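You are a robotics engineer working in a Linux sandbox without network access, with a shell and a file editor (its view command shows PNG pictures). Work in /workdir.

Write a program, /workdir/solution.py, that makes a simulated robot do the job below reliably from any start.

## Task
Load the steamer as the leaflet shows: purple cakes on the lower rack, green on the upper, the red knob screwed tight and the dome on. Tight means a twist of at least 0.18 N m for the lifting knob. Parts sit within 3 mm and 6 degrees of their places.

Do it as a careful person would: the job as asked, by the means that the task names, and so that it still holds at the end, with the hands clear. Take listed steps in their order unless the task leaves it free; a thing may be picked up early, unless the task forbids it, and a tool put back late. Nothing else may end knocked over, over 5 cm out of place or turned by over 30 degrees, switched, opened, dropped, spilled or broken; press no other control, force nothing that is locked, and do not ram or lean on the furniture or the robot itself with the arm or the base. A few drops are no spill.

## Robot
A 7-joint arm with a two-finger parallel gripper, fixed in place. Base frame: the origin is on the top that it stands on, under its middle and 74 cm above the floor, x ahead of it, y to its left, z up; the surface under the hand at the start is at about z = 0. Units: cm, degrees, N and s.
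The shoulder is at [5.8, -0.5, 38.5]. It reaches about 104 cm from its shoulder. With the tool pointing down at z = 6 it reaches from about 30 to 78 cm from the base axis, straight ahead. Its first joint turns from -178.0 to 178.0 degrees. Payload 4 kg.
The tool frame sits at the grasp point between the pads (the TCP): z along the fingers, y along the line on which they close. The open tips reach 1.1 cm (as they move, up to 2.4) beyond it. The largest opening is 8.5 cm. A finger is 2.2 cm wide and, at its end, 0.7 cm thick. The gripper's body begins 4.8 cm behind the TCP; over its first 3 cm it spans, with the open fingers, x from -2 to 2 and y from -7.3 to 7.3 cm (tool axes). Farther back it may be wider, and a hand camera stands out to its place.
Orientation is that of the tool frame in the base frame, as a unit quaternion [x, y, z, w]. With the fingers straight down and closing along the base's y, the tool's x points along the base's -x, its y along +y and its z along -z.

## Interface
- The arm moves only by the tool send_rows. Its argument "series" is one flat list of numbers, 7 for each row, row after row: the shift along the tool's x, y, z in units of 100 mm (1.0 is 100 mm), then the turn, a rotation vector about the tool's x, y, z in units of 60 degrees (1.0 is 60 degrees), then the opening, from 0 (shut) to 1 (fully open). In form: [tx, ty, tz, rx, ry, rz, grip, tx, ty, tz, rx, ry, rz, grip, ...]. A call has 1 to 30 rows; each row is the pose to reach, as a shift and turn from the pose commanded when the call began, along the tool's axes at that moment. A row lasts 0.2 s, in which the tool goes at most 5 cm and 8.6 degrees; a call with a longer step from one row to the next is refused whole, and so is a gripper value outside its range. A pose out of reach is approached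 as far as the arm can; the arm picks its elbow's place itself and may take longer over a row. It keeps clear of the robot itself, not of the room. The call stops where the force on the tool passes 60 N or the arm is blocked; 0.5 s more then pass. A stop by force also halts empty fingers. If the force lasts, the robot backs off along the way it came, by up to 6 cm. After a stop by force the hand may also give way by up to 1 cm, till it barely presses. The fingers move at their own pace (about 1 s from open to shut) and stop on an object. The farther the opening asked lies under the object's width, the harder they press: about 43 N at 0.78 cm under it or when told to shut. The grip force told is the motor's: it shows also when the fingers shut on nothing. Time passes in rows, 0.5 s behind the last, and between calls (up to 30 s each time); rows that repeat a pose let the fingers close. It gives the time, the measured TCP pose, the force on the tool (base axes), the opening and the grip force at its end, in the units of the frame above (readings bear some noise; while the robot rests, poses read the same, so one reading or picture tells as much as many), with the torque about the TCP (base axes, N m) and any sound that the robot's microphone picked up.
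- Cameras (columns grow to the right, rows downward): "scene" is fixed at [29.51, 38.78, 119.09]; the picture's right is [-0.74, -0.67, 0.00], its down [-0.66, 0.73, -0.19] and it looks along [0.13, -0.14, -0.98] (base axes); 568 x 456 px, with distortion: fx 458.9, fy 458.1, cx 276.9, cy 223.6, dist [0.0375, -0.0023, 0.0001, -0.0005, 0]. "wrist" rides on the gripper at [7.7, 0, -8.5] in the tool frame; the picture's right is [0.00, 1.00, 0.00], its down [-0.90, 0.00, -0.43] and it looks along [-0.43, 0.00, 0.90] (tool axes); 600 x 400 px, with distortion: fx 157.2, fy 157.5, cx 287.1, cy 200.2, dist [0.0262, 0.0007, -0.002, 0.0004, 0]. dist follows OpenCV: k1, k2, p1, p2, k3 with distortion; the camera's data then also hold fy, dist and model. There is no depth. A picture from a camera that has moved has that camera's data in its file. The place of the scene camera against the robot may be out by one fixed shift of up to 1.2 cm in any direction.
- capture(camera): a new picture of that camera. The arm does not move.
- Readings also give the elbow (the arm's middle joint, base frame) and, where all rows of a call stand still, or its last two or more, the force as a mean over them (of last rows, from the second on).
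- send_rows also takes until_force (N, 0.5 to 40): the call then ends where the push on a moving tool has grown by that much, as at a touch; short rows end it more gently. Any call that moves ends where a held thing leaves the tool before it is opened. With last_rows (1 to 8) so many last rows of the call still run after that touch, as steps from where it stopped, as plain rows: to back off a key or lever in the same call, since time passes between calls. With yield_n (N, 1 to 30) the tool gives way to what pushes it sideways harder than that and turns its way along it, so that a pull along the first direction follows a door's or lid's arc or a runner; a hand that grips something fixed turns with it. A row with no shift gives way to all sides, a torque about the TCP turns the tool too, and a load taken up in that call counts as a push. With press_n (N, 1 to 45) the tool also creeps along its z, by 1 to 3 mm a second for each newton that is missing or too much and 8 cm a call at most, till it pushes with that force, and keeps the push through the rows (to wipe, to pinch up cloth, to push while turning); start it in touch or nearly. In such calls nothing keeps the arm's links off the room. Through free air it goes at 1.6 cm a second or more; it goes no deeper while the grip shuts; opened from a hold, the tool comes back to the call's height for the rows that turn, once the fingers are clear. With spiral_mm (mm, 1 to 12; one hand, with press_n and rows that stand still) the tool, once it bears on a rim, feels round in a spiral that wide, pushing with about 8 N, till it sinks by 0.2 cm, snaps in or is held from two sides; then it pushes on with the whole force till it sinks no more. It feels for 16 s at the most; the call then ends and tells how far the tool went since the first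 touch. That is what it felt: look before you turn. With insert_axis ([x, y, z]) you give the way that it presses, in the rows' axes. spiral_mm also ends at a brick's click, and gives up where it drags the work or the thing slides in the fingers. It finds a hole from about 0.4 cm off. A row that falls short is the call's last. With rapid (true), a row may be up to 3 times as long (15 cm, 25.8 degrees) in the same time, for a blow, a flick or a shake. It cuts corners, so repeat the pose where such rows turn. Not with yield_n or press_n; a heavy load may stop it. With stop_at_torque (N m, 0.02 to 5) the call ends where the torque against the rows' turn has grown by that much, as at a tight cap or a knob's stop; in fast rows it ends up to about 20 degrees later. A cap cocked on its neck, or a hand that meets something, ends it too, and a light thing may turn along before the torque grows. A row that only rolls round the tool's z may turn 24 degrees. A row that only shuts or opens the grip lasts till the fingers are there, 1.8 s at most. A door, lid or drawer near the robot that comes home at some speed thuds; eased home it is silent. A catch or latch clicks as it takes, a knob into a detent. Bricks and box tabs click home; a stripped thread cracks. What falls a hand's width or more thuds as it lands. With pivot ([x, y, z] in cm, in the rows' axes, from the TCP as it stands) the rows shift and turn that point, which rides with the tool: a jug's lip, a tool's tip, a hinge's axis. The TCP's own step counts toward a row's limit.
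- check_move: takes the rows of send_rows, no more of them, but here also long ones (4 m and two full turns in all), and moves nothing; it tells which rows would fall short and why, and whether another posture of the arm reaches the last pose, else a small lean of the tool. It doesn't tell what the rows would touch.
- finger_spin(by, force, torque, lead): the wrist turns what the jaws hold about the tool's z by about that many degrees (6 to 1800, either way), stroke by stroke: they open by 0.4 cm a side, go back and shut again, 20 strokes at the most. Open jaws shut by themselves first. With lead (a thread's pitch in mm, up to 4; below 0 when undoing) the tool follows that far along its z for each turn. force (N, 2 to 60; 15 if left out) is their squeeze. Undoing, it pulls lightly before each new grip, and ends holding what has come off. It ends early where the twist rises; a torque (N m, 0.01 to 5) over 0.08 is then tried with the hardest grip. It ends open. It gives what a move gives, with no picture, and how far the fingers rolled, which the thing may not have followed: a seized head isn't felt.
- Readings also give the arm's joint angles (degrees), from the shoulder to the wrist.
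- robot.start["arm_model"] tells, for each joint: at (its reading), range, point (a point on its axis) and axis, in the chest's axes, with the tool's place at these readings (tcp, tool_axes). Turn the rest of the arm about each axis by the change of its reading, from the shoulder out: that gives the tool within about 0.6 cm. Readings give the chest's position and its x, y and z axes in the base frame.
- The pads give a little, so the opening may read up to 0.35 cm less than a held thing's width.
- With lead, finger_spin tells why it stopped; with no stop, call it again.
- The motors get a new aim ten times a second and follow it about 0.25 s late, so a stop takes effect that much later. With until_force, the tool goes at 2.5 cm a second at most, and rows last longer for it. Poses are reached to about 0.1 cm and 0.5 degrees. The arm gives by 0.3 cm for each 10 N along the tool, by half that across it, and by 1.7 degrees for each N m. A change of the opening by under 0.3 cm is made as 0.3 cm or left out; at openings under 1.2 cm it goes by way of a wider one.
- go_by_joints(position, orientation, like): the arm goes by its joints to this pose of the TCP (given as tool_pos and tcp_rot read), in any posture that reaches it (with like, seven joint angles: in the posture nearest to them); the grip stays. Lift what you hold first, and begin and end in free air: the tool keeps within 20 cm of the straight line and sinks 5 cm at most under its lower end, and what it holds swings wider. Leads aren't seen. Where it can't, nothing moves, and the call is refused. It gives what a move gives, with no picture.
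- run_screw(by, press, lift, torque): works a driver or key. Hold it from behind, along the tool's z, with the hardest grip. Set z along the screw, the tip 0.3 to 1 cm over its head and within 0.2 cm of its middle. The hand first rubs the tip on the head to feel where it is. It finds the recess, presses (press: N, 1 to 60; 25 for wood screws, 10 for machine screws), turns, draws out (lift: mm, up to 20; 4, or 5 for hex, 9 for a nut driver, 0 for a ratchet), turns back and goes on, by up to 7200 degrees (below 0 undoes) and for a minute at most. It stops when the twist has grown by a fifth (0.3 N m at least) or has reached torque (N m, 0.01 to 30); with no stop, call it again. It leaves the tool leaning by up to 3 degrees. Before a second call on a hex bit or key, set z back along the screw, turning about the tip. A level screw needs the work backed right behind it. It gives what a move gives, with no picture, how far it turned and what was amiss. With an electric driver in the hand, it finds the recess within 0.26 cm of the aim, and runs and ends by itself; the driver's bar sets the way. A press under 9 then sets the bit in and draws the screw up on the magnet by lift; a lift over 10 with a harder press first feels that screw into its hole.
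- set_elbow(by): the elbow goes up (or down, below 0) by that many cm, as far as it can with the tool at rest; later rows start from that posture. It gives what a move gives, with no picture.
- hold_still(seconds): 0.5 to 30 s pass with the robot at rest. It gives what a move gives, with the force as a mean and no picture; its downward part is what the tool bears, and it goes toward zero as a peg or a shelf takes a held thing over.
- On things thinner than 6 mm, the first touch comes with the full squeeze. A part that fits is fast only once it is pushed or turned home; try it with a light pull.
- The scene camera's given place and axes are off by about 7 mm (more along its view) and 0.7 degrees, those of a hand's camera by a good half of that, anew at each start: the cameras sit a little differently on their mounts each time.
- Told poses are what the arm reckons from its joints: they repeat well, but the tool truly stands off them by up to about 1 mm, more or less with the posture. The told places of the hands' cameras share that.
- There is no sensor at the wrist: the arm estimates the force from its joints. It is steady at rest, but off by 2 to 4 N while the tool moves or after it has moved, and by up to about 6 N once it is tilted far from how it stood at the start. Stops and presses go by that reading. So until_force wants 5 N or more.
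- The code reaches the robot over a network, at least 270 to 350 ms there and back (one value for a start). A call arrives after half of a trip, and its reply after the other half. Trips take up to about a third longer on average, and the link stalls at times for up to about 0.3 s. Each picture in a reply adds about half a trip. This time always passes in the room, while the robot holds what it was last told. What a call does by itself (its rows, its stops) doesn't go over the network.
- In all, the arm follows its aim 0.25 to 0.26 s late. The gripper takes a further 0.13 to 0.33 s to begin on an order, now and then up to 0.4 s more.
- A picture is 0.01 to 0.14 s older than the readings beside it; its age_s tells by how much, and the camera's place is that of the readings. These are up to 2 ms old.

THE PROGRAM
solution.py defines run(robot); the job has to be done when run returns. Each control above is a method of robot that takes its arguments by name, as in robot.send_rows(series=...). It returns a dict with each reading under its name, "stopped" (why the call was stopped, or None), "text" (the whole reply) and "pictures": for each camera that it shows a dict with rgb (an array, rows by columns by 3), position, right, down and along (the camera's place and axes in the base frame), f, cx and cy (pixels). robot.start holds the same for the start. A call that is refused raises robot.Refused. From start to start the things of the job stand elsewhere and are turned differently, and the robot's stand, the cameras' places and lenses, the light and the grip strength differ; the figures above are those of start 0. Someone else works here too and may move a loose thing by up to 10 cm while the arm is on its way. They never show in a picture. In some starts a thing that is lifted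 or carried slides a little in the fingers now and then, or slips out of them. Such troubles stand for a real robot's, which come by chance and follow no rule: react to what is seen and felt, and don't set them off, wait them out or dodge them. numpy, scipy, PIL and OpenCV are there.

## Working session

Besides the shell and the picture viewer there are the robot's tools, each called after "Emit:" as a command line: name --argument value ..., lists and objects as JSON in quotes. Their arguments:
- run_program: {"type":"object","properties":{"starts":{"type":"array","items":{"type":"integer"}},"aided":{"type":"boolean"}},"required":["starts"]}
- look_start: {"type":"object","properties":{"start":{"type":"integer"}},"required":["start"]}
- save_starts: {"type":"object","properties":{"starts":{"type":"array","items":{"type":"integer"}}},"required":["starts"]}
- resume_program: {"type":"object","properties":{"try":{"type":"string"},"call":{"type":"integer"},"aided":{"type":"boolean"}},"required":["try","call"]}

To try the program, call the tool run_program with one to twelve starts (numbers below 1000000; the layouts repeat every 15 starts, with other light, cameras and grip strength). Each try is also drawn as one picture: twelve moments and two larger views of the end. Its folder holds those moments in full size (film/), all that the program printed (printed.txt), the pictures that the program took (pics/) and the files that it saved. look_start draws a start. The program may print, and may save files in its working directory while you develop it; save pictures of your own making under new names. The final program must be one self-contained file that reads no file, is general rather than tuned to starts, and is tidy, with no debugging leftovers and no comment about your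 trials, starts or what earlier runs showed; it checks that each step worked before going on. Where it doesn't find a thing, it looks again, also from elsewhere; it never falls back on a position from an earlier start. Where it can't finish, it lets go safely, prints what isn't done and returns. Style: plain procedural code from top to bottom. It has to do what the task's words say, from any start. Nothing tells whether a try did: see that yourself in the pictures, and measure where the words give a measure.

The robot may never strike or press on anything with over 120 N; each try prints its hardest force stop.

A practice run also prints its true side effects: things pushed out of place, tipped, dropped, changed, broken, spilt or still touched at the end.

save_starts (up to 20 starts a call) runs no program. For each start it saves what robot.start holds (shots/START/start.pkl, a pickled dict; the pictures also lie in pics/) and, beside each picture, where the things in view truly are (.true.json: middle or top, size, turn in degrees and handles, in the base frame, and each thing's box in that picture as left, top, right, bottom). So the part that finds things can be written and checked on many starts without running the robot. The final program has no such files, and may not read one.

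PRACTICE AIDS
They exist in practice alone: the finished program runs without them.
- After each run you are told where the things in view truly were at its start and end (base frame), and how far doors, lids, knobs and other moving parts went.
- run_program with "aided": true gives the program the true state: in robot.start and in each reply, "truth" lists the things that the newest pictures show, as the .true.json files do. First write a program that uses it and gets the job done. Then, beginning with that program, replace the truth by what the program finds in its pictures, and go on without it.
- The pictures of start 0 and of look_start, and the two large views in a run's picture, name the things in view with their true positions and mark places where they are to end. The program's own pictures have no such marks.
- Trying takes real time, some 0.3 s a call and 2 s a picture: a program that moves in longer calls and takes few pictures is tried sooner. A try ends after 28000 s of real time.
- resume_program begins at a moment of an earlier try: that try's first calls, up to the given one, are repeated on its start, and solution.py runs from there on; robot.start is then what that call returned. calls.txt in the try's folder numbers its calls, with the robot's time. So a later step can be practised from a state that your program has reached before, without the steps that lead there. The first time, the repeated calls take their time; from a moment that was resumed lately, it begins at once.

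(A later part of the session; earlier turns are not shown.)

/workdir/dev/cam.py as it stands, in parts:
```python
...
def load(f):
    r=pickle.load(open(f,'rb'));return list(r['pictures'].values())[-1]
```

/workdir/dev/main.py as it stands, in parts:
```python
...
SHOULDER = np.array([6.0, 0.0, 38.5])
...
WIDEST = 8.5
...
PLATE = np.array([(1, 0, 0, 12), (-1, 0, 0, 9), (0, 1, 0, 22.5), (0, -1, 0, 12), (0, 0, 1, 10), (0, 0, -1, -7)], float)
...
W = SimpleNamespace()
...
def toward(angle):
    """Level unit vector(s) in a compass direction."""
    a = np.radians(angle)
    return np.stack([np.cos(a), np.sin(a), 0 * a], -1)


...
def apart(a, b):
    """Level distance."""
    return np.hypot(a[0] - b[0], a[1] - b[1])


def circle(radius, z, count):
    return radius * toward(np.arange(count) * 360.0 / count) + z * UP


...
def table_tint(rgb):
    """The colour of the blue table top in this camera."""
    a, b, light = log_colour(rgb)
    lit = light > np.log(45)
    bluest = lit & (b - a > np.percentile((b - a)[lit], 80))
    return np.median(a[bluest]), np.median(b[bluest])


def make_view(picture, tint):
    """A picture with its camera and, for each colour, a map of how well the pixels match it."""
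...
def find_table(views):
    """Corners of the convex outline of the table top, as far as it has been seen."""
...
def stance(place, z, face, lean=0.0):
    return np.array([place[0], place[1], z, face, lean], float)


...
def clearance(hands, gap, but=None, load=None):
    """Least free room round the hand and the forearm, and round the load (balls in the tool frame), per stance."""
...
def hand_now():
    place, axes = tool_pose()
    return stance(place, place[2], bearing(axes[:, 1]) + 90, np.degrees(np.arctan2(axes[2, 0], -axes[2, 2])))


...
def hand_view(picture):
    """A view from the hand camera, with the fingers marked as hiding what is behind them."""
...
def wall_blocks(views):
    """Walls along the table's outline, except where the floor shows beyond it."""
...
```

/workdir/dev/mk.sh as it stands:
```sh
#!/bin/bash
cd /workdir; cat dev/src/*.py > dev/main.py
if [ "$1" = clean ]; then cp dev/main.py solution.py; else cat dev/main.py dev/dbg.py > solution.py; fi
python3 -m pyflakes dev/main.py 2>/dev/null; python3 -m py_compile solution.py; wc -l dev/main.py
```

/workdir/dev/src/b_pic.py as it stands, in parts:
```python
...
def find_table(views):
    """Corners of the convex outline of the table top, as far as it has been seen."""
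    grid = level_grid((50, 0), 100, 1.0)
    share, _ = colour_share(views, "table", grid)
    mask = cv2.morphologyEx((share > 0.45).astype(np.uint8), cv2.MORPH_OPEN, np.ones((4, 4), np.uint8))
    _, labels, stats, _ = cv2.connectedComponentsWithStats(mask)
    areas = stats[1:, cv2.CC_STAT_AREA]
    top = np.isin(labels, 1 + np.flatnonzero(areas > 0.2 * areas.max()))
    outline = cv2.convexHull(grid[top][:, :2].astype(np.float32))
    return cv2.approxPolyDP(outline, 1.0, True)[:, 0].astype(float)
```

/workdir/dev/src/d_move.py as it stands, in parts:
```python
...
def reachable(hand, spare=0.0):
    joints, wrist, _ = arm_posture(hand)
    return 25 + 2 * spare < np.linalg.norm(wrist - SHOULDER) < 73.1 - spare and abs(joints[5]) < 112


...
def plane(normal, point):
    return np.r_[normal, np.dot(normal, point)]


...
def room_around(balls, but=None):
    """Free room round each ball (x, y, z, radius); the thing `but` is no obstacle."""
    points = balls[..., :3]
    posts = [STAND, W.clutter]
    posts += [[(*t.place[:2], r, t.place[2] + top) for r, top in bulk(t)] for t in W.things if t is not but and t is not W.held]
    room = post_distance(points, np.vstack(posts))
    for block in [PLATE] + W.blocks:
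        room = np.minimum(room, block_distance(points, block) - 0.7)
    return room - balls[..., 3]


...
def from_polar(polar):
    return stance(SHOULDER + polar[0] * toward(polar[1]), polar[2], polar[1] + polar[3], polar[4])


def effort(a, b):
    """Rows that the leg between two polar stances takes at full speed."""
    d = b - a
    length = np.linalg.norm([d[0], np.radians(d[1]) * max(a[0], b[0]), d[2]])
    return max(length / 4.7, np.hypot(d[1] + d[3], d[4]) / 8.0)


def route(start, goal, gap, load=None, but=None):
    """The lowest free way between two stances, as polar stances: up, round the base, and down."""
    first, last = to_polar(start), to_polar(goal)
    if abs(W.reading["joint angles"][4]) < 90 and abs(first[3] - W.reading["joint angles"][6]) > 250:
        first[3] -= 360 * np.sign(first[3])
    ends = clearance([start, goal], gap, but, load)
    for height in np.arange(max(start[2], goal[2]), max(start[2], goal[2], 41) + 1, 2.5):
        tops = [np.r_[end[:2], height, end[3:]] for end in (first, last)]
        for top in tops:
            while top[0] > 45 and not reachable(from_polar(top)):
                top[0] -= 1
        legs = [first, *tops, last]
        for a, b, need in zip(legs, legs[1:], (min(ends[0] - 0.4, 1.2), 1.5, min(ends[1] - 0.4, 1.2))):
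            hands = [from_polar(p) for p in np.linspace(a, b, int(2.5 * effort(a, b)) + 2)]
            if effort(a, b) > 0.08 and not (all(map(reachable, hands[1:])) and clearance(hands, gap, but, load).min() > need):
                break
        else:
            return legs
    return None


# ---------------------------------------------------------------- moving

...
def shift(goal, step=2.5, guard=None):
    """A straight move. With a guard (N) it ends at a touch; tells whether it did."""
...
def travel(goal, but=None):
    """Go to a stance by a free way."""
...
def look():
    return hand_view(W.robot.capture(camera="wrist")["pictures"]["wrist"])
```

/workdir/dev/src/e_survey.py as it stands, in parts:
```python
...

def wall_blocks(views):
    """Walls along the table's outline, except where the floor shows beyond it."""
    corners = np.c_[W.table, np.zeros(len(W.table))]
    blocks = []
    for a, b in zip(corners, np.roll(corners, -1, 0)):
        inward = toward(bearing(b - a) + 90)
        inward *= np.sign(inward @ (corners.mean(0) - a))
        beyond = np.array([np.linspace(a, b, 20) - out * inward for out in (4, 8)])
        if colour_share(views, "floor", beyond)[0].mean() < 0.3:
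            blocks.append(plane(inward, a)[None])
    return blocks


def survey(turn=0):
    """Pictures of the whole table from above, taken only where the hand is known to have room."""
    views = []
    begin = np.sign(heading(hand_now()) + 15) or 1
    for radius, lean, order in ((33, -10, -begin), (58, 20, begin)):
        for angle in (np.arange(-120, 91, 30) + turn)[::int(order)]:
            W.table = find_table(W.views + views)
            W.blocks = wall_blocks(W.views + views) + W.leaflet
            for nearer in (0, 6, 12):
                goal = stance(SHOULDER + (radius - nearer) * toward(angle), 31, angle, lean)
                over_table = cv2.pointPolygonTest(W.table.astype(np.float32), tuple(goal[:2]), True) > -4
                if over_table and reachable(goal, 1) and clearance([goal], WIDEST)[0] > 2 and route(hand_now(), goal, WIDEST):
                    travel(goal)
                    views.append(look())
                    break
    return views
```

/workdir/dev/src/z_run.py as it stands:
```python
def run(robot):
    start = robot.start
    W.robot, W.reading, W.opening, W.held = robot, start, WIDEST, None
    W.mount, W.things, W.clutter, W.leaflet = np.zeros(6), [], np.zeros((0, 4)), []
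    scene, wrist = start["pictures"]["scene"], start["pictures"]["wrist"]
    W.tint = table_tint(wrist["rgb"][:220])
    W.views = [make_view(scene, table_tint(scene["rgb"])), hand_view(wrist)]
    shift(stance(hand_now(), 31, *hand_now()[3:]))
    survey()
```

Emit:
run_program --starts '[0,2,3,4,5,6,7,9,10,11,12,13]' --aided true

```text
start 0: the program ran to its end; ended at 40 s after 24 calls; force stops 0; side effects: none; picture: runs/012_start0/film.png
truly, at the start (base frame, cm): spacer tube middle [44.9, 20.1, 1.6], turned 22.0 degrees; steaming rack middle [60.5, 30.6, 1.2], turned -132.0 degrees; purple cake cup middle [35.0, 24.5, 1.9], turned 173.0 degrees; purple cake cup middle [30.2, 9.6, 1.9], turned -36.0 degrees; purple cake cup middle [82.8, 41.2, 1.9], turned 161.0 degrees; purple cake cup middle [33.2, 0.7, 1.9], turned 55.0 degrees; purple cake cup middle [24.3, -24.3, 1.9], turned 102.0 degrees; spacer tube middle [64.9, 0.6, 1.6], turned 74.0 degrees; steaming rack middle [74.5, 18.3, 1.2], turned -135.0 degrees; green cake cup middle [38.4, 37.6, 1.9], turned 73.0 degrees; green cake cup middle [97.1, 18.4, 1.9], turned 28.0 degrees; green cake cup middle [20.6, 4.3, 1.9], turned -157.0 degrees; green cake cup middle [28.6, -11.7, 1.9], turned -52.0 degrees; green cake cup middle [86.7, 27.6, 1.9], turned 59.0 degrees; glass dome middle [44.5, -20.6, 7.6], turned -130.0 degrees; lifting knob middle [39.5, 17.8, 1.2], turned -143.0 degrees
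truly, at the end (base frame, cm): spacer tube middle [44.9, 20.1, 1.6], turned 22.0 degrees; steaming rack middle [60.5, 30.6, 1.2], turned -132.0 degrees; purple cake cup middle [35.0, 24.5, 1.9], turned 173.0 degrees; purple cake cup middle [30.2, 9.6, 1.9], turned -36.0 degrees; purple cake cup middle [82.8, 41.2, 1.9], turned 161.0 degrees; purple cake cup middle [33.2, 0.7, 1.9], turned 55.0 degrees; purple cake cup middle [24.3, -24.3, 1.9], turned 102.0 degrees; spacer tube middle [64.9, 0.6, 1.6], turned 74.0 degrees; steaming rack middle [74.5, 18.3, 1.2], turned -135.0 degrees; green cake cup middle [38.4, 37.6, 1.9], turned 73.0 degrees; green cake cup middle [97.1, 18.4, 1.9], turned 28.0 degrees; green cake cup middle [20.6, 4.3, 1.9], turned -157.0 degrees; green cake cup middle [28.6, -11.7, 1.9], turned -52.0 degrees; green cake cup middle [86.7, 27.6, 1.9], turned 59.0 degrees; glass dome middle [44.5, -20.6, 7.6], turned -130.0 degrees; lifting knob middle [39.5, 17.8, 1.2], turned -143.0 degrees

start 2: the program ran to its end; ended at 35 s after 21 calls; force stops 0; side effects: none; picture: runs/012_start2/film.png
truly, at the start (base frame, cm): spacer tube middle [39.7, 27.4, 1.6], turned -72.0 degrees; steaming rack middle [57.0, 28.7, 1.2], turned -135.0 degrees; purple cake cup middle [23.3, 18.4, 1.9], turned -132.0 degrees; purple cake cup middle [33.8, 18.2, 1.9], turned 56.0 degrees; purple cake cup middle [48.8, 42.0, 1.9], turned 115.0 degrees; purple cake cup middle [22.7, 2.6, 1.9], turned 161.0 degrees; purple cake cup middle [25.7, -15.2, 1.9], turned -127.0 degrees; spacer tube middle [45.3, 20.3, 1.6], turned -17.0 degrees; steaming rack middle [69.7, 14.8, 1.2], turned -131.0 degrees; green cake cup middle [66.9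, 39.2, 1.9], turned -137.0 degrees; green cake cup middle [74.7, 31.5, 1.9], turned 177.0 degrees; green cake cup middle [15.5, -4.9, 1.9], turned -40.0 degrees; green cake cup middle [19.2, -29.8, 1.9], turned 126.0 degrees; green cake cup middle [63.4, 50.5, 1.9], turned 104.0 degrees; glass dome middle [38.6, -22.6, 7.6], turned -132.0 degrees; lifting knob middle [30.7, -5.8, 1.2], turned -67.0 degrees
truly, at the end (base frame, cm): spacer tube middle [39.7, 27.4, 1.6], turned -72.0 degrees; steaming rack middle [57.0, 28.7, 1.2], turned -135.0 degrees; purple cake cup middle [23.3, 18.4, 1.9], turned -132.0 degrees; purple cake cup middle [33.8, 18.2, 1.9], turned 56.0 degrees; purple cake cup middle [48.8, 42.0, 1.9], turned 115.0 degrees; purple cake cup middle [22.7, 2.6, 1.9], turned 161.0 degrees; purple cake cup middle [25.7, -15.2, 1.9], turned -127.0 degrees; spacer tube middle [45.3, 20.3, 1.6], turned -17.0 degrees; steaming rack middle [69.7, 14.8, 1.2], turned -131.0 degrees; green cake cup middle [66.9, 39.2, 1.9], turned -137.0 degrees; green cake cup middle [74.7, 31.5, 1.9], turned 177.0 degrees; green cake cup middle [15.5, -4.9, 1.9], turned -40.0 degrees; green cake cup middle [19.2, -29.8, 1.9], turned 126.0 degrees; green cake cup middle [63.4, 50.5, 1.9], turned 104.0 degrees; glass dome middle [38.6, -22.6, 7.6], turned -132.0 degrees; lifting knob middle [30.7, -5.8, 1.2], turned -67.0 degrees

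start 3: the program ran to its end; ended at 29 s after 18 calls; force stops 0; side effects: none; picture: runs/012_start3/film.png
truly, at the start (base frame, cm): spacer tube middle [24.1, 22.2, 1.6], turned -90.0 degrees; steaming rack middle [64.0, 42.9, 1.2], turned -135.0 degrees; purple cake cup middle [42.1, 29.3, 1.9], turned -172.0 degrees; purple cake cup middle [32.1, 5.2, 1.9], turned -116.0 degrees; purple cake cup middle [73.7, 58.4, 1.9], turned -161.0 degrees; purple cake cup middle [33.1, 18.2, 1.9], turned 169.0 degrees; purple cake cup middle [38.6, 36.3, 1.9], turned 139.0 degrees; spacer tube middle [51.7, 38.6, 1.6], turned -55.0 degrees; steaming rack middle [77.6, 29.3, 1.2], turned -138.0 degrees; green cake cup middle [55.3, 53.6, 1.9], turned -118.0 degrees; green cake cup middle [90.0, 40.7, 1.9], turned -143.0 degrees; green cake cup middle [25.2, -12.5, 1.9], turned 130.0 degrees; green cake cup middle [29.9, -3.9, 1.9], turned -2.0 degrees; green cake cup middle [82.1, 46.6, 1.9], turned -120.0 degrees; glass dome middle [44.8, -12.7, 7.6], turned 134.0 degrees; lifting knob middle [39.9, 8.2, 1.2], turned 160.0 degrees
truly, at the end (base frame, cm): spacer tube middle [24.1, 22.2, 1.6], turned -90.0 degrees; steaming rack middle [64.0, 42.9, 1.2], turned -135.0 degrees; purple cake cup middle [42.1, 29.3, 1.9], turned -172.0 degrees; purple cake cup middle [32.1, 5.2, 1.9], turned -116.0 degrees; purple cake cup middle [73.7, 58.4, 1.9], turned -161.0 degrees; purple cake cup middle [33.1, 18.2, 1.9], turned 169.0 degrees; purple cake cup middle [38.6, 36.3, 1.9], turned 139.0 degrees; spacer tube middle [51.7, 38.6, 1.6], turned -55.0 degrees; steaming rack middle [77.6, 29.3, 1.2], turned -138.0 degrees; green cake cup middle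 [55.3, 53.6, 1.9], turned -118.0 degrees; green cake cup middle [90.0, 40.7, 1.9], turned -143.0 degrees; green cake cup middle [25.2, -12.5, 1.9], turned 130.0 degrees; green cake cup middle [29.9, -3.9, 1.9], turned -2.0 degrees; green cake cup middle [82.1, 46.6, 1.9], turned -120.0 degrees; glass dome middle [44.8, -12.7, 7.6], turned 134.0 degrees; lifting knob middle [39.9, 8.2, 1.2], turned 160.0 degrees

start 4: the program ran to its end; ended at 22 s after 13 calls; force stops 0; side effects: none; picture: runs/012_start4/film.png
truly, at the start (base frame, cm): spacer tube middle [33.2, 0.5, 1.6], turned 58.0 degrees; steaming rack middle [50.8, 14.6, 1.2], turned -135.0 degrees; purple cake cup middle [17.3, 5.2, 1.9], turned -54.0 degrees; purple cake cup middle [27.0, -24.7, 1.9], turned 53.0 degrees; purple cake cup middle [52.8, 35.8, 1.9], turned 59.0 degrees; purple cake cup middle [22.7, -9.8, 1.9], turned 34.0 degrees; purple cake cup middle [30.3, 5.7, 1.9], turned 35.0 degrees; spacer tube middle [63.7, 24.6, 1.6], turned -163.0 degrees; steaming rack middle [63.2, 0.6, 1.2], turned -137.0 degrees; green cake cup middle [73.6, 24.0, 1.9], turned -118.0 degrees; green cake cup middle [79.0, 7.6, 1.9], turned -171.0 degrees; green cake cup middle [16.6, -31.1, 1.9], turned -45.0 degrees; green cake cup middle [1.6, -27.1, 1.9], turned -107.0 degrees; green cake cup middle [68.7, 14.0, 1.9], turned 36.0 degrees; glass dome middle [33.5, -42.2, 7.6], turned 127.0 degrees; lifting knob middle [24.2, 16.0, 1.2], turned 153.0 degrees
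truly, at the end (base frame, cm): spacer tube middle [33.2, 0.5, 1.6], turned 58.0 degrees; steaming rack middle [50.8, 14.6, 1.2], turned -135.0 degrees; purple cake cup middle [17.3, 5.2, 1.9], turned -54.0 degrees; purple cake cup middle [27.0, -24.7, 1.9], turned 53.0 degrees; purple cake cup middle [52.8, 35.8, 1.9], turned 59.0 degrees; purple cake cup middle [22.7, -9.8, 1.9], turned 34.0 degrees; purple cake cup middle [30.3, 5.7, 1.9], turned 35.0 degrees; spacer tube middle [63.7, 24.6, 1.6], turned -163.0 degrees; steaming rack middle [63.2, 0.6, 1.2], turned -137.0 degrees; green cake cup middle [73.6, 24.0, 1.9], turned -118.0 degrees; green cake cup middle [79.0, 7.6, 1.9], turned -171.0 degrees; green cake cup middle [16.6, -31.1, 1.9], turned -45.0 degrees; green cake cup middle [1.6, -27.1, 1.9], turned -107.0 degrees; green cake cup middle [68.7, 14.0, 1.9], turned 36.0 degrees; glass dome middle [33.5, -42.2, 7.6], turned 127.0 degrees; lifting knob middle [24.2, 16.0, 1.2], turned 153.0 degrees

start 5: the program ran to its end; ended at 38 s after 22 calls; force stops 0; side effects: none; picture: runs/012_start5/film.png
truly, at the start (base frame, cm): spacer tube middle [33.4, 17.5, 1.6], turned 35.0 degrees; steaming rack middle [49.7, 36.8, 1.2], turned 107.0 degrees; purple cake cup middle [25.1, 1.9, 1.9], turned -159.0 degrees; purple cake cup middle [39.1, -9.9, 1.9], turned -85.0 degrees; purple cake cup middle [78.6, 36.3, 1.9], turned -43.0 degrees; purple cake cup middle [34.5, -2.2, 1.9], turned 18.0 degrees; purple cake cup middle [46.5, 17.5, 1.9], turned -147.0 degrees; spacer tube middle [41.5, 22.0, 1.6], turned -114.0 degrees; steaming rack middle [76.9, 16.2, 1.2], turned -132.0 degrees; green cake cup middle [62.9,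 21.0, 1.9], turned 135.0 degrees; green cake cup middle [67.8, 40.7, 1.9], turned 129.0 degrees; green cake cup middle [39.7, 13.5, 1.9], turned -38.0 degrees; green cake cup middle [23.4, -25.1, 1.9], turned 136.0 degrees; green cake cup middle [102.6, 14.7, 1.9], turned -73.0 degrees; glass dome middle [47.0, -29.1, 7.6], turned -1.0 degrees; lifting knob middle [35.3, 7.9, 1.2], turned -58.0 degrees
truly, at the end (base frame, cm): spacer tube middle [33.4, 17.5, 1.6], turned 35.0 degrees; steaming rack middle [49.7, 36.8, 1.2], turned 107.0 degrees; purple cake cup middle [25.1, 1.9, 1.9], turned -159.0 degrees; purple cake cup middle [39.1, -9.9, 1.9], turned -85.0 degrees; purple cake cup middle [78.6, 36.3, 1.9], turned -43.0 degrees; purple cake cup middle [34.5, -2.2, 1.9], turned 18.0 degrees; purple cake cup middle [46.5, 17.5, 1.9], turned -147.0 degrees; spacer tube middle [41.5, 22.0, 1.6], turned -114.0 degrees; steaming rack middle [76.9, 16.2, 1.2], turned -132.0 degrees; green cake cup middle [62.9, 21.0, 1.9], turned 135.0 degrees; green cake cup middle [67.8, 40.7, 1.9], turned 129.0 degrees; green cake cup middle [39.7, 13.5, 1.9], turned -38.0 degrees; green cake cup middle [23.4, -25.1, 1.9], turned 136.0 degrees; green cake cup middle [102.6, 14.7, 1.9], turned -73.0 degrees; glass dome middle [47.0, -29.1, 7.6], turned -1.0 degrees; lifting knob middle [35.3, 7.9, 1.2], turned -58.0 degrees

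start 6: the program ran to its end; ended at 41 s after 25 calls; force stops 0; side effects: none; picture: runs/012_start6/film.png
truly, at the start (base frame, cm): spacer tube middle [39.7, -21.3, 1.6], turned -52.0 degrees; steaming rack middle [57.6, -25.2, 1.2], turned 177.0 degrees; purple cake cup middle [3.1, -26.0, 1.9], turned 85.0 degrees; purple cake cup middle [18.0, -22.0, 1.9], turned 115.0 degrees; purple cake cup middle [69.7, -41.5, 1.9], turned 158.0 degrees; purple cake cup middle [26.5, -12.1, 1.9], turned -111.0 degrees; purple cake cup middle [9.7, -30.3, 1.9], turned -2.0 degrees; spacer tube middle [33.0, -17.1, 1.6], turned -126.0 degrees; steaming rack middle [55.6, -44.8, 1.2], turned 180.0 degrees; green cake cup middle [49.9, -10.0, 1.9], turned 30.0 degrees; green cake cup middle [69.8, -49.5, 1.9], turned 21.0 degrees; green cake cup middle [-4.1, -24.8, 1.9], turned 12.0 degrees; green cake cup middle [10.0, -37.5, 1.9], turned 119.0 degrees; green cake cup middle [64.8, -11.4, 1.9], turned 10.0 degrees; glass dome middle [-1.0, -54.0, 7.6], turned -1.0 degrees; steamer pan middle [32.0, -37.0, 6.7], turned 180.0 degrees
truly, at the end (base frame, cm): spacer tube middle [39.7, -21.3, 1.6], turned -52.0 degrees; steaming rack middle [57.6, -25.2, 1.2], turned 177.0 degrees; purple cake cup middle [3.1, -26.0, 1.9], turned 85.0 degrees; purple cake cup middle [18.0, -22.0, 1.9], turned 115.0 degrees; purple cake cup middle [69.7, -41.5, 1.9], turned 158.0 degrees; purple cake cup middle [26.5, -12.1, 1.9], turned -111.0 degrees; purple cake cup middle [9.7, -30.3, 1.9], turned -2.0 degrees; spacer tube middle [33.0, -17.1, 1.6], turned -126.0 degrees; steaming rack middle [55.6, -44.8, 1.2], turned 180.0 degrees; green cake cup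 middle [49.9, -10.0, 1.9], turned 30.0 degrees; green cake cup middle [69.8, -49.5, 1.9], turned 21.0 degrees; green cake cup middle [-4.1, -24.8, 1.9], turned 12.0 degrees; green cake cup middle [10.0, -37.5, 1.9], turned 119.0 degrees; green cake cup middle [64.8, -11.4, 1.9], turned 10.0 degrees; glass dome middle [-1.0, -54.0, 7.6], turned -1.0 degrees; lifting knob middle [16.2, -48.4, 1.2], turned -88.0 degrees

start 7: the program ran to its end; ended at 45 s after 26 calls; force stops 0; side effects: none; picture: runs/012_start7/film.png
truly, at the start (base frame, cm): spacer tube middle [39.5, 13.4, 1.6], turned 124.0 degrees; steaming rack middle [53.6, 27.0, 1.2], turned -146.0 degrees; purple cake cup middle [18.7, -1.0, 1.9], turned -108.0 degrees; purple cake cup middle [26.8, -19.9, 1.9], turned -91.0 degrees; purple cake cup middle [71.3, 31.7, 1.9], turned 102.0 degrees; purple cake cup middle [26.3, 11.2, 1.9], turned 138.0 degrees; purple cake cup middle [38.2, -18.8, 1.9], turned 35.0 degrees; spacer tube middle [31.6, 2.0, 1.6], turned 176.0 degrees; steaming rack middle [69.8, 7.7, 1.2], turned -133.0 degrees; green cake cup middle [50.8, 47.0, 1.9], turned -60.0 degrees; green cake cup middle [85.3, 11.7, 1.9], turned 118.0 degrees; green cake cup middle [31.0, -11.4, 1.9], turned -75.0 degrees; green cake cup middle [78.1, 23.4, 1.9], turned 153.0 degrees; glass dome middle [44.8, -34.3, 7.6], turned -135.0 degrees; lifting knob middle [37.1, 8.6, 1.2], turned 166.0 degrees; steamer pan middle [48.8, -3.5, 6.7], turned -135.0 degrees
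truly, at the end (base frame, cm): spacer tube middle [39.5, 13.4, 1.6], turned 124.0 degrees; steaming rack middle [53.6, 27.0, 1.2], turned -146.0 degrees; purple cake cup middle [71.3, 31.7, 1.9], turned 102.0 degrees; purple cake cup middle [26.3, 11.2, 1.9], turned 138.0 degrees; purple cake cup middle [38.2, -18.8, 1.9], turned 35.0 degrees; spacer tube middle [31.6, 2.0, 1.6], turned 176.0 degrees; steaming rack middle [69.8, 7.7, 1.2], turned -133.0 degrees; green cake cup middle [50.8, 47.0, 1.9], turned -60.0 degrees; green cake cup middle [85.3, 11.7, 1.9], turned 118.0 degrees; green cake cup middle [31.0, -11.4, 1.9], turned -75.0 degrees; green cake cup middle [25.1, -40.2, 1.9], turned -98.0 degrees; green cake cup middle [78.1, 23.4, 1.9], turned 153.0 degrees; glass dome middle [44.8, -34.3, 7.6], turned -135.0 degrees; lifting knob middle [37.1, 8.6, 1.2], turned 166.0 degrees

start 9: the program ran to its end; ended at 20 s after 12 calls; force stops 0; side effects: none; picture: runs/012_start9/film.png
truly, at the start (base frame, cm): spacer tube middle [44.1, 29.1, 1.6], turned 20.0 degrees; steaming rack middle [63.6, 29.4, 1.2], turned -135.0 degrees; purple cake cup middle [41.5, -6.9, 1.9], turned -143.0 degrees; purple cake cup middle [31.8, -1.7, 1.9], turned -72.0 degrees; purple cake cup middle [51.0, 21.7, 1.9], turned 76.0 degrees; purple cake cup middle [40.4, 9.3, 1.9], turned 155.0 degrees; purple cake cup middle [39.5, 18.6, 1.9], turned 55.0 degrees; spacer tube middle [23.7, 12.2, 1.6], turned -23.0 degrees; steaming rack middle [77.6, 15.6, 1.2], turned -137.0 degrees; green cake cup middle [59.7, 49.0, 1.9], turned -2.0 degrees; green cake cup middle [74.8, 38.3, 1.9], turned -130.0 degrees; green cake cup middle [25.5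, -8.8, 1.9], turned -9.0 degrees; green cake cup middle [21.0, -20.5, 1.9], turned -90.0 degrees; green cake cup middle [87.7, 26.3, 1.9], turned 80.0 degrees; glass dome middle [46.1, -29.8, 7.6], turned -52.0 degrees; lifting knob middle [46.3, 15.4, 1.2], turned -77.0 degrees
truly, at the end (base frame, cm): spacer tube middle [44.1, 29.1, 1.6], turned 20.0 degrees; steaming rack middle [63.6, 29.4, 1.2], turned -135.0 degrees; purple cake cup middle [41.5, -6.9, 1.9], turned -143.0 degrees; purple cake cup middle [31.8, -1.7, 1.9], turned -72.0 degrees; purple cake cup middle [51.0, 21.7, 1.9], turned 76.0 degrees; purple cake cup middle [40.4, 9.3, 1.9], turned 155.0 degrees; purple cake cup middle [39.5, 18.6, 1.9], turned 55.0 degrees; spacer tube middle [23.7, 12.2, 1.6], turned -23.0 degrees; steaming rack middle [77.6, 15.6, 1.2], turned -137.0 degrees; green cake cup middle [59.7, 49.0, 1.9], turned -2.0 degrees; green cake cup middle [74.8, 38.3, 1.9], turned -130.0 degrees; green cake cup middle [25.5, -8.8, 1.9], turned -9.0 degrees; green cake cup middle [21.0, -20.5, 1.9], turned -90.0 degrees; green cake cup middle [87.7, 26.3, 1.9], turned 80.0 degrees; glass dome middle [46.1, -29.8, 7.6], turned -52.0 degrees; lifting knob middle [46.3, 15.4, 1.2], turned -77.0 degrees

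start 10: the program ran to its end; ended at 36 s after 21 calls; force stops 0; side effects: none; picture: runs/012_start10/film.png
truly, at the start (base frame, cm): spacer tube middle [47.6, -17.9, 1.6], turned 54.0 degrees; steaming rack middle [60.3, -12.9, 1.2], turned 177.0 degrees; purple cake cup middle [19.6, -23.2, 1.9], turned 164.0 degrees; purple cake cup middle [28.3, -20.6, 1.9], turned -27.0 degrees; purple cake cup middle [80.0, -27.6, 1.9], turned -175.0 degrees; purple cake cup middle [36.2, -14.7, 1.9], turned -85.0 degrees; purple cake cup middle [20.8, -34.5, 1.9], turned 35.0 degrees; spacer tube middle [78.9, -15.5, 1.6], turned -90.0 degrees; steaming rack middle [66.8, -41.4, 1.2], turned 175.0 degrees; green cake cup middle [74.9, -2.8, 1.9], turned -38.0 degrees; green cake cup middle [81.9, -37.1, 1.9], turned 128.0 degrees; green cake cup middle [11.9, -25.5, 1.9], turned -89.0 degrees; green cake cup middle [3.0, -23.4, 1.9], turned -142.0 degrees; green cake cup middle [84.7, -14.5, 1.9], turned 167.0 degrees; glass dome middle [12.5, -53.8, 7.6], turned -129.0 degrees; lifting knob middle [4.1, -31.3, 1.2], turned 8.0 degrees
truly, at the end (base frame, cm): spacer tube middle [47.6, -17.9, 1.6], turned 54.0 degrees; steaming rack middle [60.3, -12.9, 1.2], turned 177.0 degrees; purple cake cup middle [19.6, -23.2, 1.9], turned 164.0 degrees; purple cake cup middle [28.3, -20.6, 1.9], turned -27.0 degrees; purple cake cup middle [80.0, -27.6, 1.9], turned -175.0 degrees; purple cake cup middle [36.2, -14.7, 1.9], turned -85.0 degrees; purple cake cup middle [20.8, -34.5, 1.9], turned 35.0 degrees; spacer tube middle [78.9, -15.5, 1.6], turned -90.0 degrees; steaming rack middle [66.8, -41.4, 1.2], turned 175.0 degrees; green cake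 cup middle [74.9, -2.8, 1.9], turned -38.0 degrees; green cake cup middle [81.9, -37.1, 1.9], turned 128.0 degrees; green cake cup middle [11.9, -25.5, 1.9], turned -89.0 degrees; green cake cup middle [3.0, -23.4, 1.9], turned -142.0 degrees; green cake cup middle [84.7, -14.5, 1.9], turned 167.0 degrees; glass dome middle [12.5, -53.8, 7.6], turned -129.0 degrees; lifting knob middle [4.1, -31.3, 1.2], turned 8.0 degrees

start 11: the program ran to its end; ended at 47 s after 28 calls; force stops 0; side effects: none; picture: runs/012_start11/film.png
truly, at the start (base frame, cm): spacer tube middle [32.4, 14.4, 1.6], turned -87.0 degrees; steaming rack middle [57.0, 21.7, 1.2], turned -135.0 degrees; purple cake cup middle [25.0, 1.3, 1.9], turned 130.0 degrees; purple cake cup middle [30.3, -26.5, 1.9], turned 123.0 degrees; purple cake cup middle [65.9, 44.5, 1.9], turned -97.0 degrees; purple cake cup middle [24.7, -21.0, 1.9], turned -85.0 degrees; purple cake cup middle [35.4, -18.8, 1.9], turned 68.0 degrees; spacer tube middle [37.5, 23.7, 1.6], turned -136.0 degrees; steaming rack middle [71.0, 7.7, 1.2], turned -135.0 degrees; green cake cup middle [44.0, 41.8, 1.9], turned 63.0 degrees; green cake cup middle [71.3, 27.5, 1.9], turned 116.0 degrees; green cake cup middle [13.6, -24.5, 1.9], turned -116.0 degrees; green cake cup middle [20.2, -33.8, 1.9], turned 46.0 degrees; green cake cup middle [95.1, 5.4, 1.9], turned -171.0 degrees; glass dome middle [43.3, -33.9, 7.6], turned -132.0 degrees; lifting knob middle [47.8, 29.8, 1.2], turned -55.0 degrees
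truly, at the end (base frame, cm): spacer tube middle [32.4, 14.4, 1.6], turned -87.0 degrees; steaming rack middle [57.0, 21.7, 1.2], turned -135.0 degrees; purple cake cup middle [25.0, 1.3, 1.9], turned 130.0 degrees; purple cake cup middle [30.3, -26.5, 1.9], turned 123.0 degrees; purple cake cup middle [65.9, 44.5, 1.9], turned -97.0 degrees; purple cake cup middle [24.7, -21.0, 1.9], turned -85.0 degrees; purple cake cup middle [35.4, -18.8, 1.9], turned 68.0 degrees; spacer tube middle [37.5, 23.7, 1.6], turned -136.0 degrees; steaming rack middle [71.0, 7.7, 1.2], turned -135.0 degrees; green cake cup middle [44.0, 41.8, 1.9], turned 63.0 degrees; green cake cup middle [71.3, 27.5, 1.9], turned 116.0 degrees; green cake cup middle [13.6, -24.5, 1.9], turned -116.0 degrees; green cake cup middle [20.2, -33.8, 1.9], turned 46.0 degrees; green cake cup middle [95.1, 5.4, 1.9], turned -171.0 degrees; glass dome middle [43.3, -33.9, 7.6], turned -132.0 degrees; lifting knob middle [47.8, 29.8, 1.2], turned -55.0 degrees

start 12: the program ran to its end; ended at 29 s after 18 calls; force stops 0; side effects: none; picture: runs/012_start12/film.png
truly, at the start (base frame, cm): spacer tube middle [43.6, 10.4, 1.6], turned -165.0 degrees; steaming rack middle [56.7, 20.0, 1.2], turned -135.0 degrees; purple cake cup middle [24.2, -3.3, 1.9], turned -136.0 degrees; purple cake cup middle [26.2, -18.1, 1.9], turned -102.0 degrees; purple cake cup middle [75.1, 27.8, 1.9], turned -102.0 degrees; purple cake cup middle [33.4, 10.6, 1.9], turned -142.0 degrees; purple cake cup middle [14.2, -24.0, 1.9], turned 36.0 degrees; spacer tube middle [38.5, 15.6, 1.6], turned -3.0 degrees; steaming rack middle [71.0, 7.7, 1.2], turned -135.0 degrees; green cake cup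 middle [67.9, 38.3, 1.9], turned -68.0 degrees; green cake cup middle [87.1, 12.2, 1.9], turned -51.0 degrees; green cake cup middle [14.7, -5.9, 1.9], turned -23.0 degrees; green cake cup middle [20.9, -33.4, 1.9], turned 47.0 degrees; green cake cup middle [41.6, 37.1, 1.9], turned 22.0 degrees; glass dome middle [38.2, -27.6, 7.6], turned -135.0 degrees; lifting knob middle [32.3, -14.8, 1.2], turned -37.0 degrees
truly, at the end (base frame, cm): spacer tube middle [43.6, 10.4, 1.6], turned -165.0 degrees; steaming rack middle [56.7, 20.0, 1.2], turned -135.0 degrees; purple cake cup middle [24.2, -3.3, 1.9], turned -136.0 degrees; purple cake cup middle [26.2, -18.1, 1.9], turned -102.0 degrees; purple cake cup middle [75.1, 27.8, 1.9], turned -102.0 degrees; purple cake cup middle [33.4, 10.6, 1.9], turned -142.0 degrees; purple cake cup middle [14.2, -24.0, 1.9], turned 36.0 degrees; spacer tube middle [38.5, 15.6, 1.6], turned -3.0 degrees; steaming rack middle [71.0, 7.7, 1.2], turned -135.0 degrees; green cake cup middle [67.9, 38.3, 1.9], turned -68.0 degrees; green cake cup middle [87.1, 12.2, 1.9], turned -51.0 degrees; green cake cup middle [14.7, -5.9, 1.9], turned -23.0 degrees; green cake cup middle [20.9, -33.4, 1.9], turned 47.0 degrees; green cake cup middle [41.6, 37.1, 1.9], turned 22.0 degrees; glass dome middle [38.2, -27.6, 7.6], turned -135.0 degrees; lifting knob middle [32.3, -14.8, 1.2], turned -37.0 degrees

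start 13: the program ran to its end; ended at 1 s after 1 calls; force stops 0; side effects: none; picture: runs/012_start13/film.png
truly, at the start (base frame, cm): spacer tube middle [43.8, 12.5, 1.6], turned 139.0 degrees; steaming rack middle [47.0, 34.4, 1.2], turned -44.0 degrees; purple cake cup middle [25.8, -4.9, 1.9], turned -146.0 degrees; purple cake cup middle [26.7, -16.2, 1.9], turned 48.0 degrees; purple cake cup middle [62.3, 39.8, 1.9], turned -34.0 degrees; purple cake cup middle [31.2, 18.6, 1.9], turned -81.0 degrees; purple cake cup middle [32.1, -8.8, 1.9], turned 38.0 degrees; spacer tube middle [35.3, 13.8, 1.6], turned 72.0 degrees; steaming rack middle [74.5, 11.2, 1.2], turned -135.0 degrees; green cake cup middle [62.8, 29.6, 1.9], turned -127.0 degrees; green cake cup middle [90.5, 17.5, 1.9], turned -138.0 degrees; green cake cup middle [17.4, -12.6, 1.9], turned -68.0 degrees; green cake cup middle [17.9, -25.5, 1.9], turned -57.0 degrees; green cake cup middle [81.4, 24.9, 1.9], turned 47.0 degrees; glass dome middle [41.8, -27.8, 7.6], turned -179.0 degrees; lifting knob middle [33.6, 3.5, 1.2], turned 89.0 degrees
truly, at the end (base frame, cm): spacer tube middle [43.8, 12.5, 1.6], turned 139.0 degrees; steaming rack middle [47.0, 34.4, 1.2], turned -44.0 degrees; purple cake cup middle [25.8, -4.9, 1.9], turned -146.0 degrees; purple cake cup middle [26.7, -16.2, 1.9], turned 48.0 degrees; purple cake cup middle [62.3, 39.8, 1.9], turned -34.0 degrees; purple cake cup middle [31.2, 18.6, 1.9], turned -81.0 degrees; purple cake cup middle [32.1, -8.8, 1.9], turned 38.0 degrees; spacer tube middle [35.3, 13.8, 1.6], turned 72.0 degrees; steaming rack middle [74.5, 11.2, 1.2], turned -135.0 degrees; green cake cup middle [62.8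, 29.6, 1.9], turned -127.0 degrees; green cake cup middle [90.5, 17.5, 1.9], turned -138.0 degrees; green cake cup middle [17.4, -12.6, 1.9], turned -68.0 degrees; green cake cup middle [17.9, -25.5, 1.9], turned -57.0 degrees; green cake cup middle [81.4, 24.9, 1.9], turned 47.0 degrees; glass dome middle [41.8, -27.8, 7.6], turned -179.0 degrees; lifting knob middle [33.6, 3.5, 1.2], turned 89.0 degrees
```

```bash
cd /workdir; cat > dev/off.py <<'E'
import sys,pickle,glob,json,os;sys.path.insert(0,'/workdir/dev')
os.system('cat /workdir/dev/src/*.py > /workdir/dev/main.py')
import main
from main import *
np.set_printoptions(precision=2,suppress=True,linewidth=200)
def things(t): return [] if t is None else (t['things'] if isinstance(t,dict) else t)
class Run:
    def __init__(s,d):
        s.d=d=glob.glob(f'/workdir/runs/{d}*')[0];L=pickle.load(open(d+'/log.pkl','rb'));s.start=L['start'];s.pics=L['pics']
        files=sorted(f for f in glob.glob(d+'/pics/*.png') if not os.path.basename(f).startswith('000'))
        assert len(files)==len(s.pics),(len(files),len(s.pics))
        s.file=dict(zip(s.pics,files));s.truth={}
        for t in things(s.start.get('truth'))+[t for p in s.pics.values() if 'survey' in p['who'] for t in things(p['truth'])]: s.truth[(t['name'],*t['centre'])]=t
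        s.truth=list(s.truth.values())
    def begin(s):
        W.reading,W.opening,W.held=s.start,WIDEST,None;W.mount,W.things,W.clutter,W.leaflet=np.zeros(6),[],np.zeros((0,4)),[]
        scene,wrist=s.start['pictures']['scene'],s.start['pictures']['wrist'];W.tint=table_tint(wrist['rgb'][:220])
        W.views=[make_view(scene,table_tint(scene['rgb'])),hand_view(wrist)];W.views[0].rgb=scene['rgb'];W.views[1].rgb=wrist['rgb']
    def view(s,n,own=True):
        p=s.pics[n];W.reading=p['reading']
        if own: W.mount=p['mount'];W.tint=p['tint']
        rgb=cv2.imread(s.file[n])[:,:,::-1].copy();v=hand_view(dict(p['pic'],rgb=rgb));v.rgb=rgb;v.truth=things(p['truth']);v.n=n;return v
    def views(s,who,own=True): return [s.view(n,own) for n,p in s.pics.items() if who in p['who']]
def sheet(ims,cols,f='/workdir/dev/a.png'):
    H=max(i.shape[0] for i in ims);Wd=max(i.shape[1] for i in ims);M=np.zeros((-(-len(ims)//cols)*H,cols*Wd,3),np.uint8)
    for k,im in enumerate(ims): M[k//cols*H:k//cols*H+im.shape[0],k%cols*Wd:k%cols*Wd+im.shape[1]]=im if im.ndim==3 else im[...,None]
    cv2.imwrite(f,M)
E
grep -c capture runs/012*/trace.txt; grep -h set_elbow -B1 runs/012_start0/trace.txt | head -8 | cut -c1-200; python3 - <<'E'
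import sys;sys.path.insert(0,'/workdir/dev')
from off import *
for d in ['012_start13','012_start4','012_start9']:
    r=Run(d);r.begin();V=r.views('survey');W.table=find_table(W.views+V);W.blocks=wall_blocks(W.views+V);print(W.table.astype(int).tolist(),len(W.blocks))
    print(hand_now(),clearance([hand_now()],8.5),[clearance([stance(SHOULDER+33*toward(a),31,a,-10)],8.5)[0].round(1) for a in range(-120,91,30)],[clearance([stance(SHOULDER+58*toward(a),31,a,20)],8.5)[0].round(1) for a in range(-120,91,30)])
E
```

```text
runs/012_start0/trace.txt:10
runs/012_start10/trace.txt:9
runs/012_start11/trace.txt:12
runs/012_start12/trace.txt:8
runs/012_start13/trace.txt:0
runs/012_start2/trace.txt:9
runs/012_start3/trace.txt:8
runs/012_start4/trace.txt:5
runs/012_start5/trace.txt:9
runs/012_start6/trace.txt:11
runs/012_start7/trace.txt:11
runs/012_start9/trace.txt:5
2 survey>travel>sweep 11  t4 [ 40.3   21.92  30.94 119.69  -5.03] [  6  25 -42 101  24  64  62] F [2.3, -0.8, 0.0] 8.53 0.0 
3 survey>travel>sweep set_elbow {'by': 1.95} t6 [ 40.32  21.91  30.97 120.04  -4.98] [ 34  20  -2 102   7  59  80] F [1.8, -0.8, 0.0] 8.53 0.1 
--
12 survey>travel>sweep 6  t20 [ 22.51 -28.57  31.08 -60.01  -9.89] [-22  21  52 108 -16  69  20] F [1.2, -0.6, -0.2] 8.53 0.1 
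13 survey>travel>sweep set_elbow {'by': 1.83} t23 [ 22.57 -28.66  31.13 -59.84  -9.83] [-54  17   8 107  -2  67   3] F [0.1, -0.4, -0.7] 8.53 0.1 
[[97, 100], [87, 100], [13, 25], [5, -23], [37, -65], [40, -65], [121, 14], [121, 18]] 6
[ 39.99  12.54  26.73 180.11  -0.  ] [2.1] [np.float64(-27.4), np.float64(-15.6), np.float64(-1.3), np.float64(2.4), np.float64(3.0), np.float64(0.4), np.float64(-4.7), np.float64(-16.4)] [np.float64(-45.5), np.float64(-26.7), np.float64(-0.5), np.float64(7.5), np.float64(10.8), np.float64(6.5), np.float64(-2.0), np.float64(-20.2)]
[[100, 100], [90, 100], [21, 34], [-34, -22], [-34, -27], [19, -80], [23, -80], [107, 1], [111, 83]] 8
[ 22.42  28.5   31.07  60.3  -10.29] [-3.35] [np.float64(3.4), np.float64(13.2), np.float64(18.6), np.float64(18.7), np.float64(15.6), np.float64(10.2), np.float64(-3.3), np.float64(-20.8)] [np.float64(-15.6), np.float64(0.6), np.float64(6.1), np.float64(6.7), np.float64(21.2), np.float64(12.3), np.float64(-9.0), np.float64(-33.3)]
[[127, 100], [86, 100], [10, 23], [-6, -26], [33, -65], [37, -65], [129, 25]] 6
[34.96 50.23 31.18 59.74 19.93] [1.22] [np.float64(-17.1), np.float64(-7.3), np.float64(6.2), np.float64(9.0), np.float64(8.7), np.float64(5.2), np.float64(-0.4), np.float64(-15.3)] [np.float64(-36.1), np.float64(-19.9), np.float64(4.2), np.float64(5.4), np.float64(16.2), np.float64(10.5), np.float64(1.3), np.float64(-22.2)]
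```

```bash
cd /workdir; python3 - <<'E'
f='/workdir/dev/src/d_move.py';s=open(f).read()
a=s.index("        for a, b, need in zip(legs");b=s.index("    return None\n\n\n# ---------------------------------------------------------------- moving")
s=s[:a]+'''        hands = [from_polar(p) for a, b in zip(legs, legs[1:]) for p in np.linspace(a, b, int(2.5 * effort(a, b)) + 2)[1:]]
        need = [min(1.5, *(room - 0.4 + 0.25 * apart(hand, end) for room, end in zip(ends, (start, goal)))) for hand in hands]
        if all(reachable(hand, -0.2) for hand in hands[1:]) and (clearance(hands, gap, but, load) > need).all():
            return legs
'''+s[b:]
open(f,'w').write(s)
f='/workdir/dev/src/b_pic.py';s=open(f).read()
s=s.replace('''    outline = cv2.convexHull(grid[top][:, :2].astype(np.float32))''','''    outline = cv2.convexHull(np.vstack([grid[top], SHOULDER + circle(17, 0, 12)])[:, :2].astype(np.float32))''')
s=s.replace('''"""Corners of the convex outline of the table top, as far as it has been seen."""''','''"""Corners of the convex outline round the robot and the table top, as far as that has been seen."""''')
open(f,'w').write(s)
f='/workdir/dev/src/e_survey.py';s=open(f).read()
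s=s.replace(".mean() < 0.3",".mean() < 0.15")
a=s.index("def survey(")
s=s[:a]+'''def survey(turn=0):
    """Pictures of the whole table from above, taken only where the hand is known to have room."""
    views = []
    angles = np.arange(-120, 91, 30) + turn
    posts = [(33, angle, -10) for angle in angles[::-1]] + [(58, angle, 20) for angle in angles]
    for _ in range(2):
        for radius, angle, lean in list(posts):
            for nearer in (0, 6, 12):
                goal = stance(SHOULDER + (radius - nearer) * toward(angle), 31, angle, lean)
                over_table = cv2.pointPolygonTest(W.table.astype(np.float32), tuple(goal[:2]), True) > -4
                if over_table and reachable(goal, 1) and clearance([goal], WIDEST)[0] > 2 and route(hand_now(), goal, WIDEST):
                    travel(goal)
                    views.append(look())
                    posts.remove((radius, angle, lean))
                    find_walls(W.views + views)
                    break
    return views


'''
s=s.replace('''def wall_blocks(views):
    """Walls along the table's outline, except where the floor shows beyond it."""
    corners = np.c_[W.table, np.zeros(len(W.table))]
    blocks = []
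''','''def find_walls(views):
    """Take walls to stand all along the table's outline, except where the floor shows beyond it."""
    W.table, W.walls = find_table(views), []
    corners = np.c_[W.table, np.zeros(len(W.table))]
''').replace('''            blocks.append(plane(inward, a)[None])
    return blocks
''','''            W.walls.append(plane(inward, a)[None])
''')
open(f,'w').write(s)
f='/workdir/dev/src/d_move.py';s=open(f).read()
s=s.replace("[PLATE] + W.blocks","[PLATE] + W.walls + W.leaflets")
open(f,'w').write(s)
f='/workdir/dev/src/z_run.py';s=open(f).read()
s=s.replace("W.leaflet ","W.leaflets ").replace("    shift(stance(","    find_walls(W.views)\n    shift(stance(")
open(f,'w').write(s)
f='/workdir/dev/off.py';s=open(f).read()
s=s.replace("W.leaflet=","W.leaflets=")
open(f,'w').write(s)
E
dev/mk.sh
```

```text
441 dev/main.py
```

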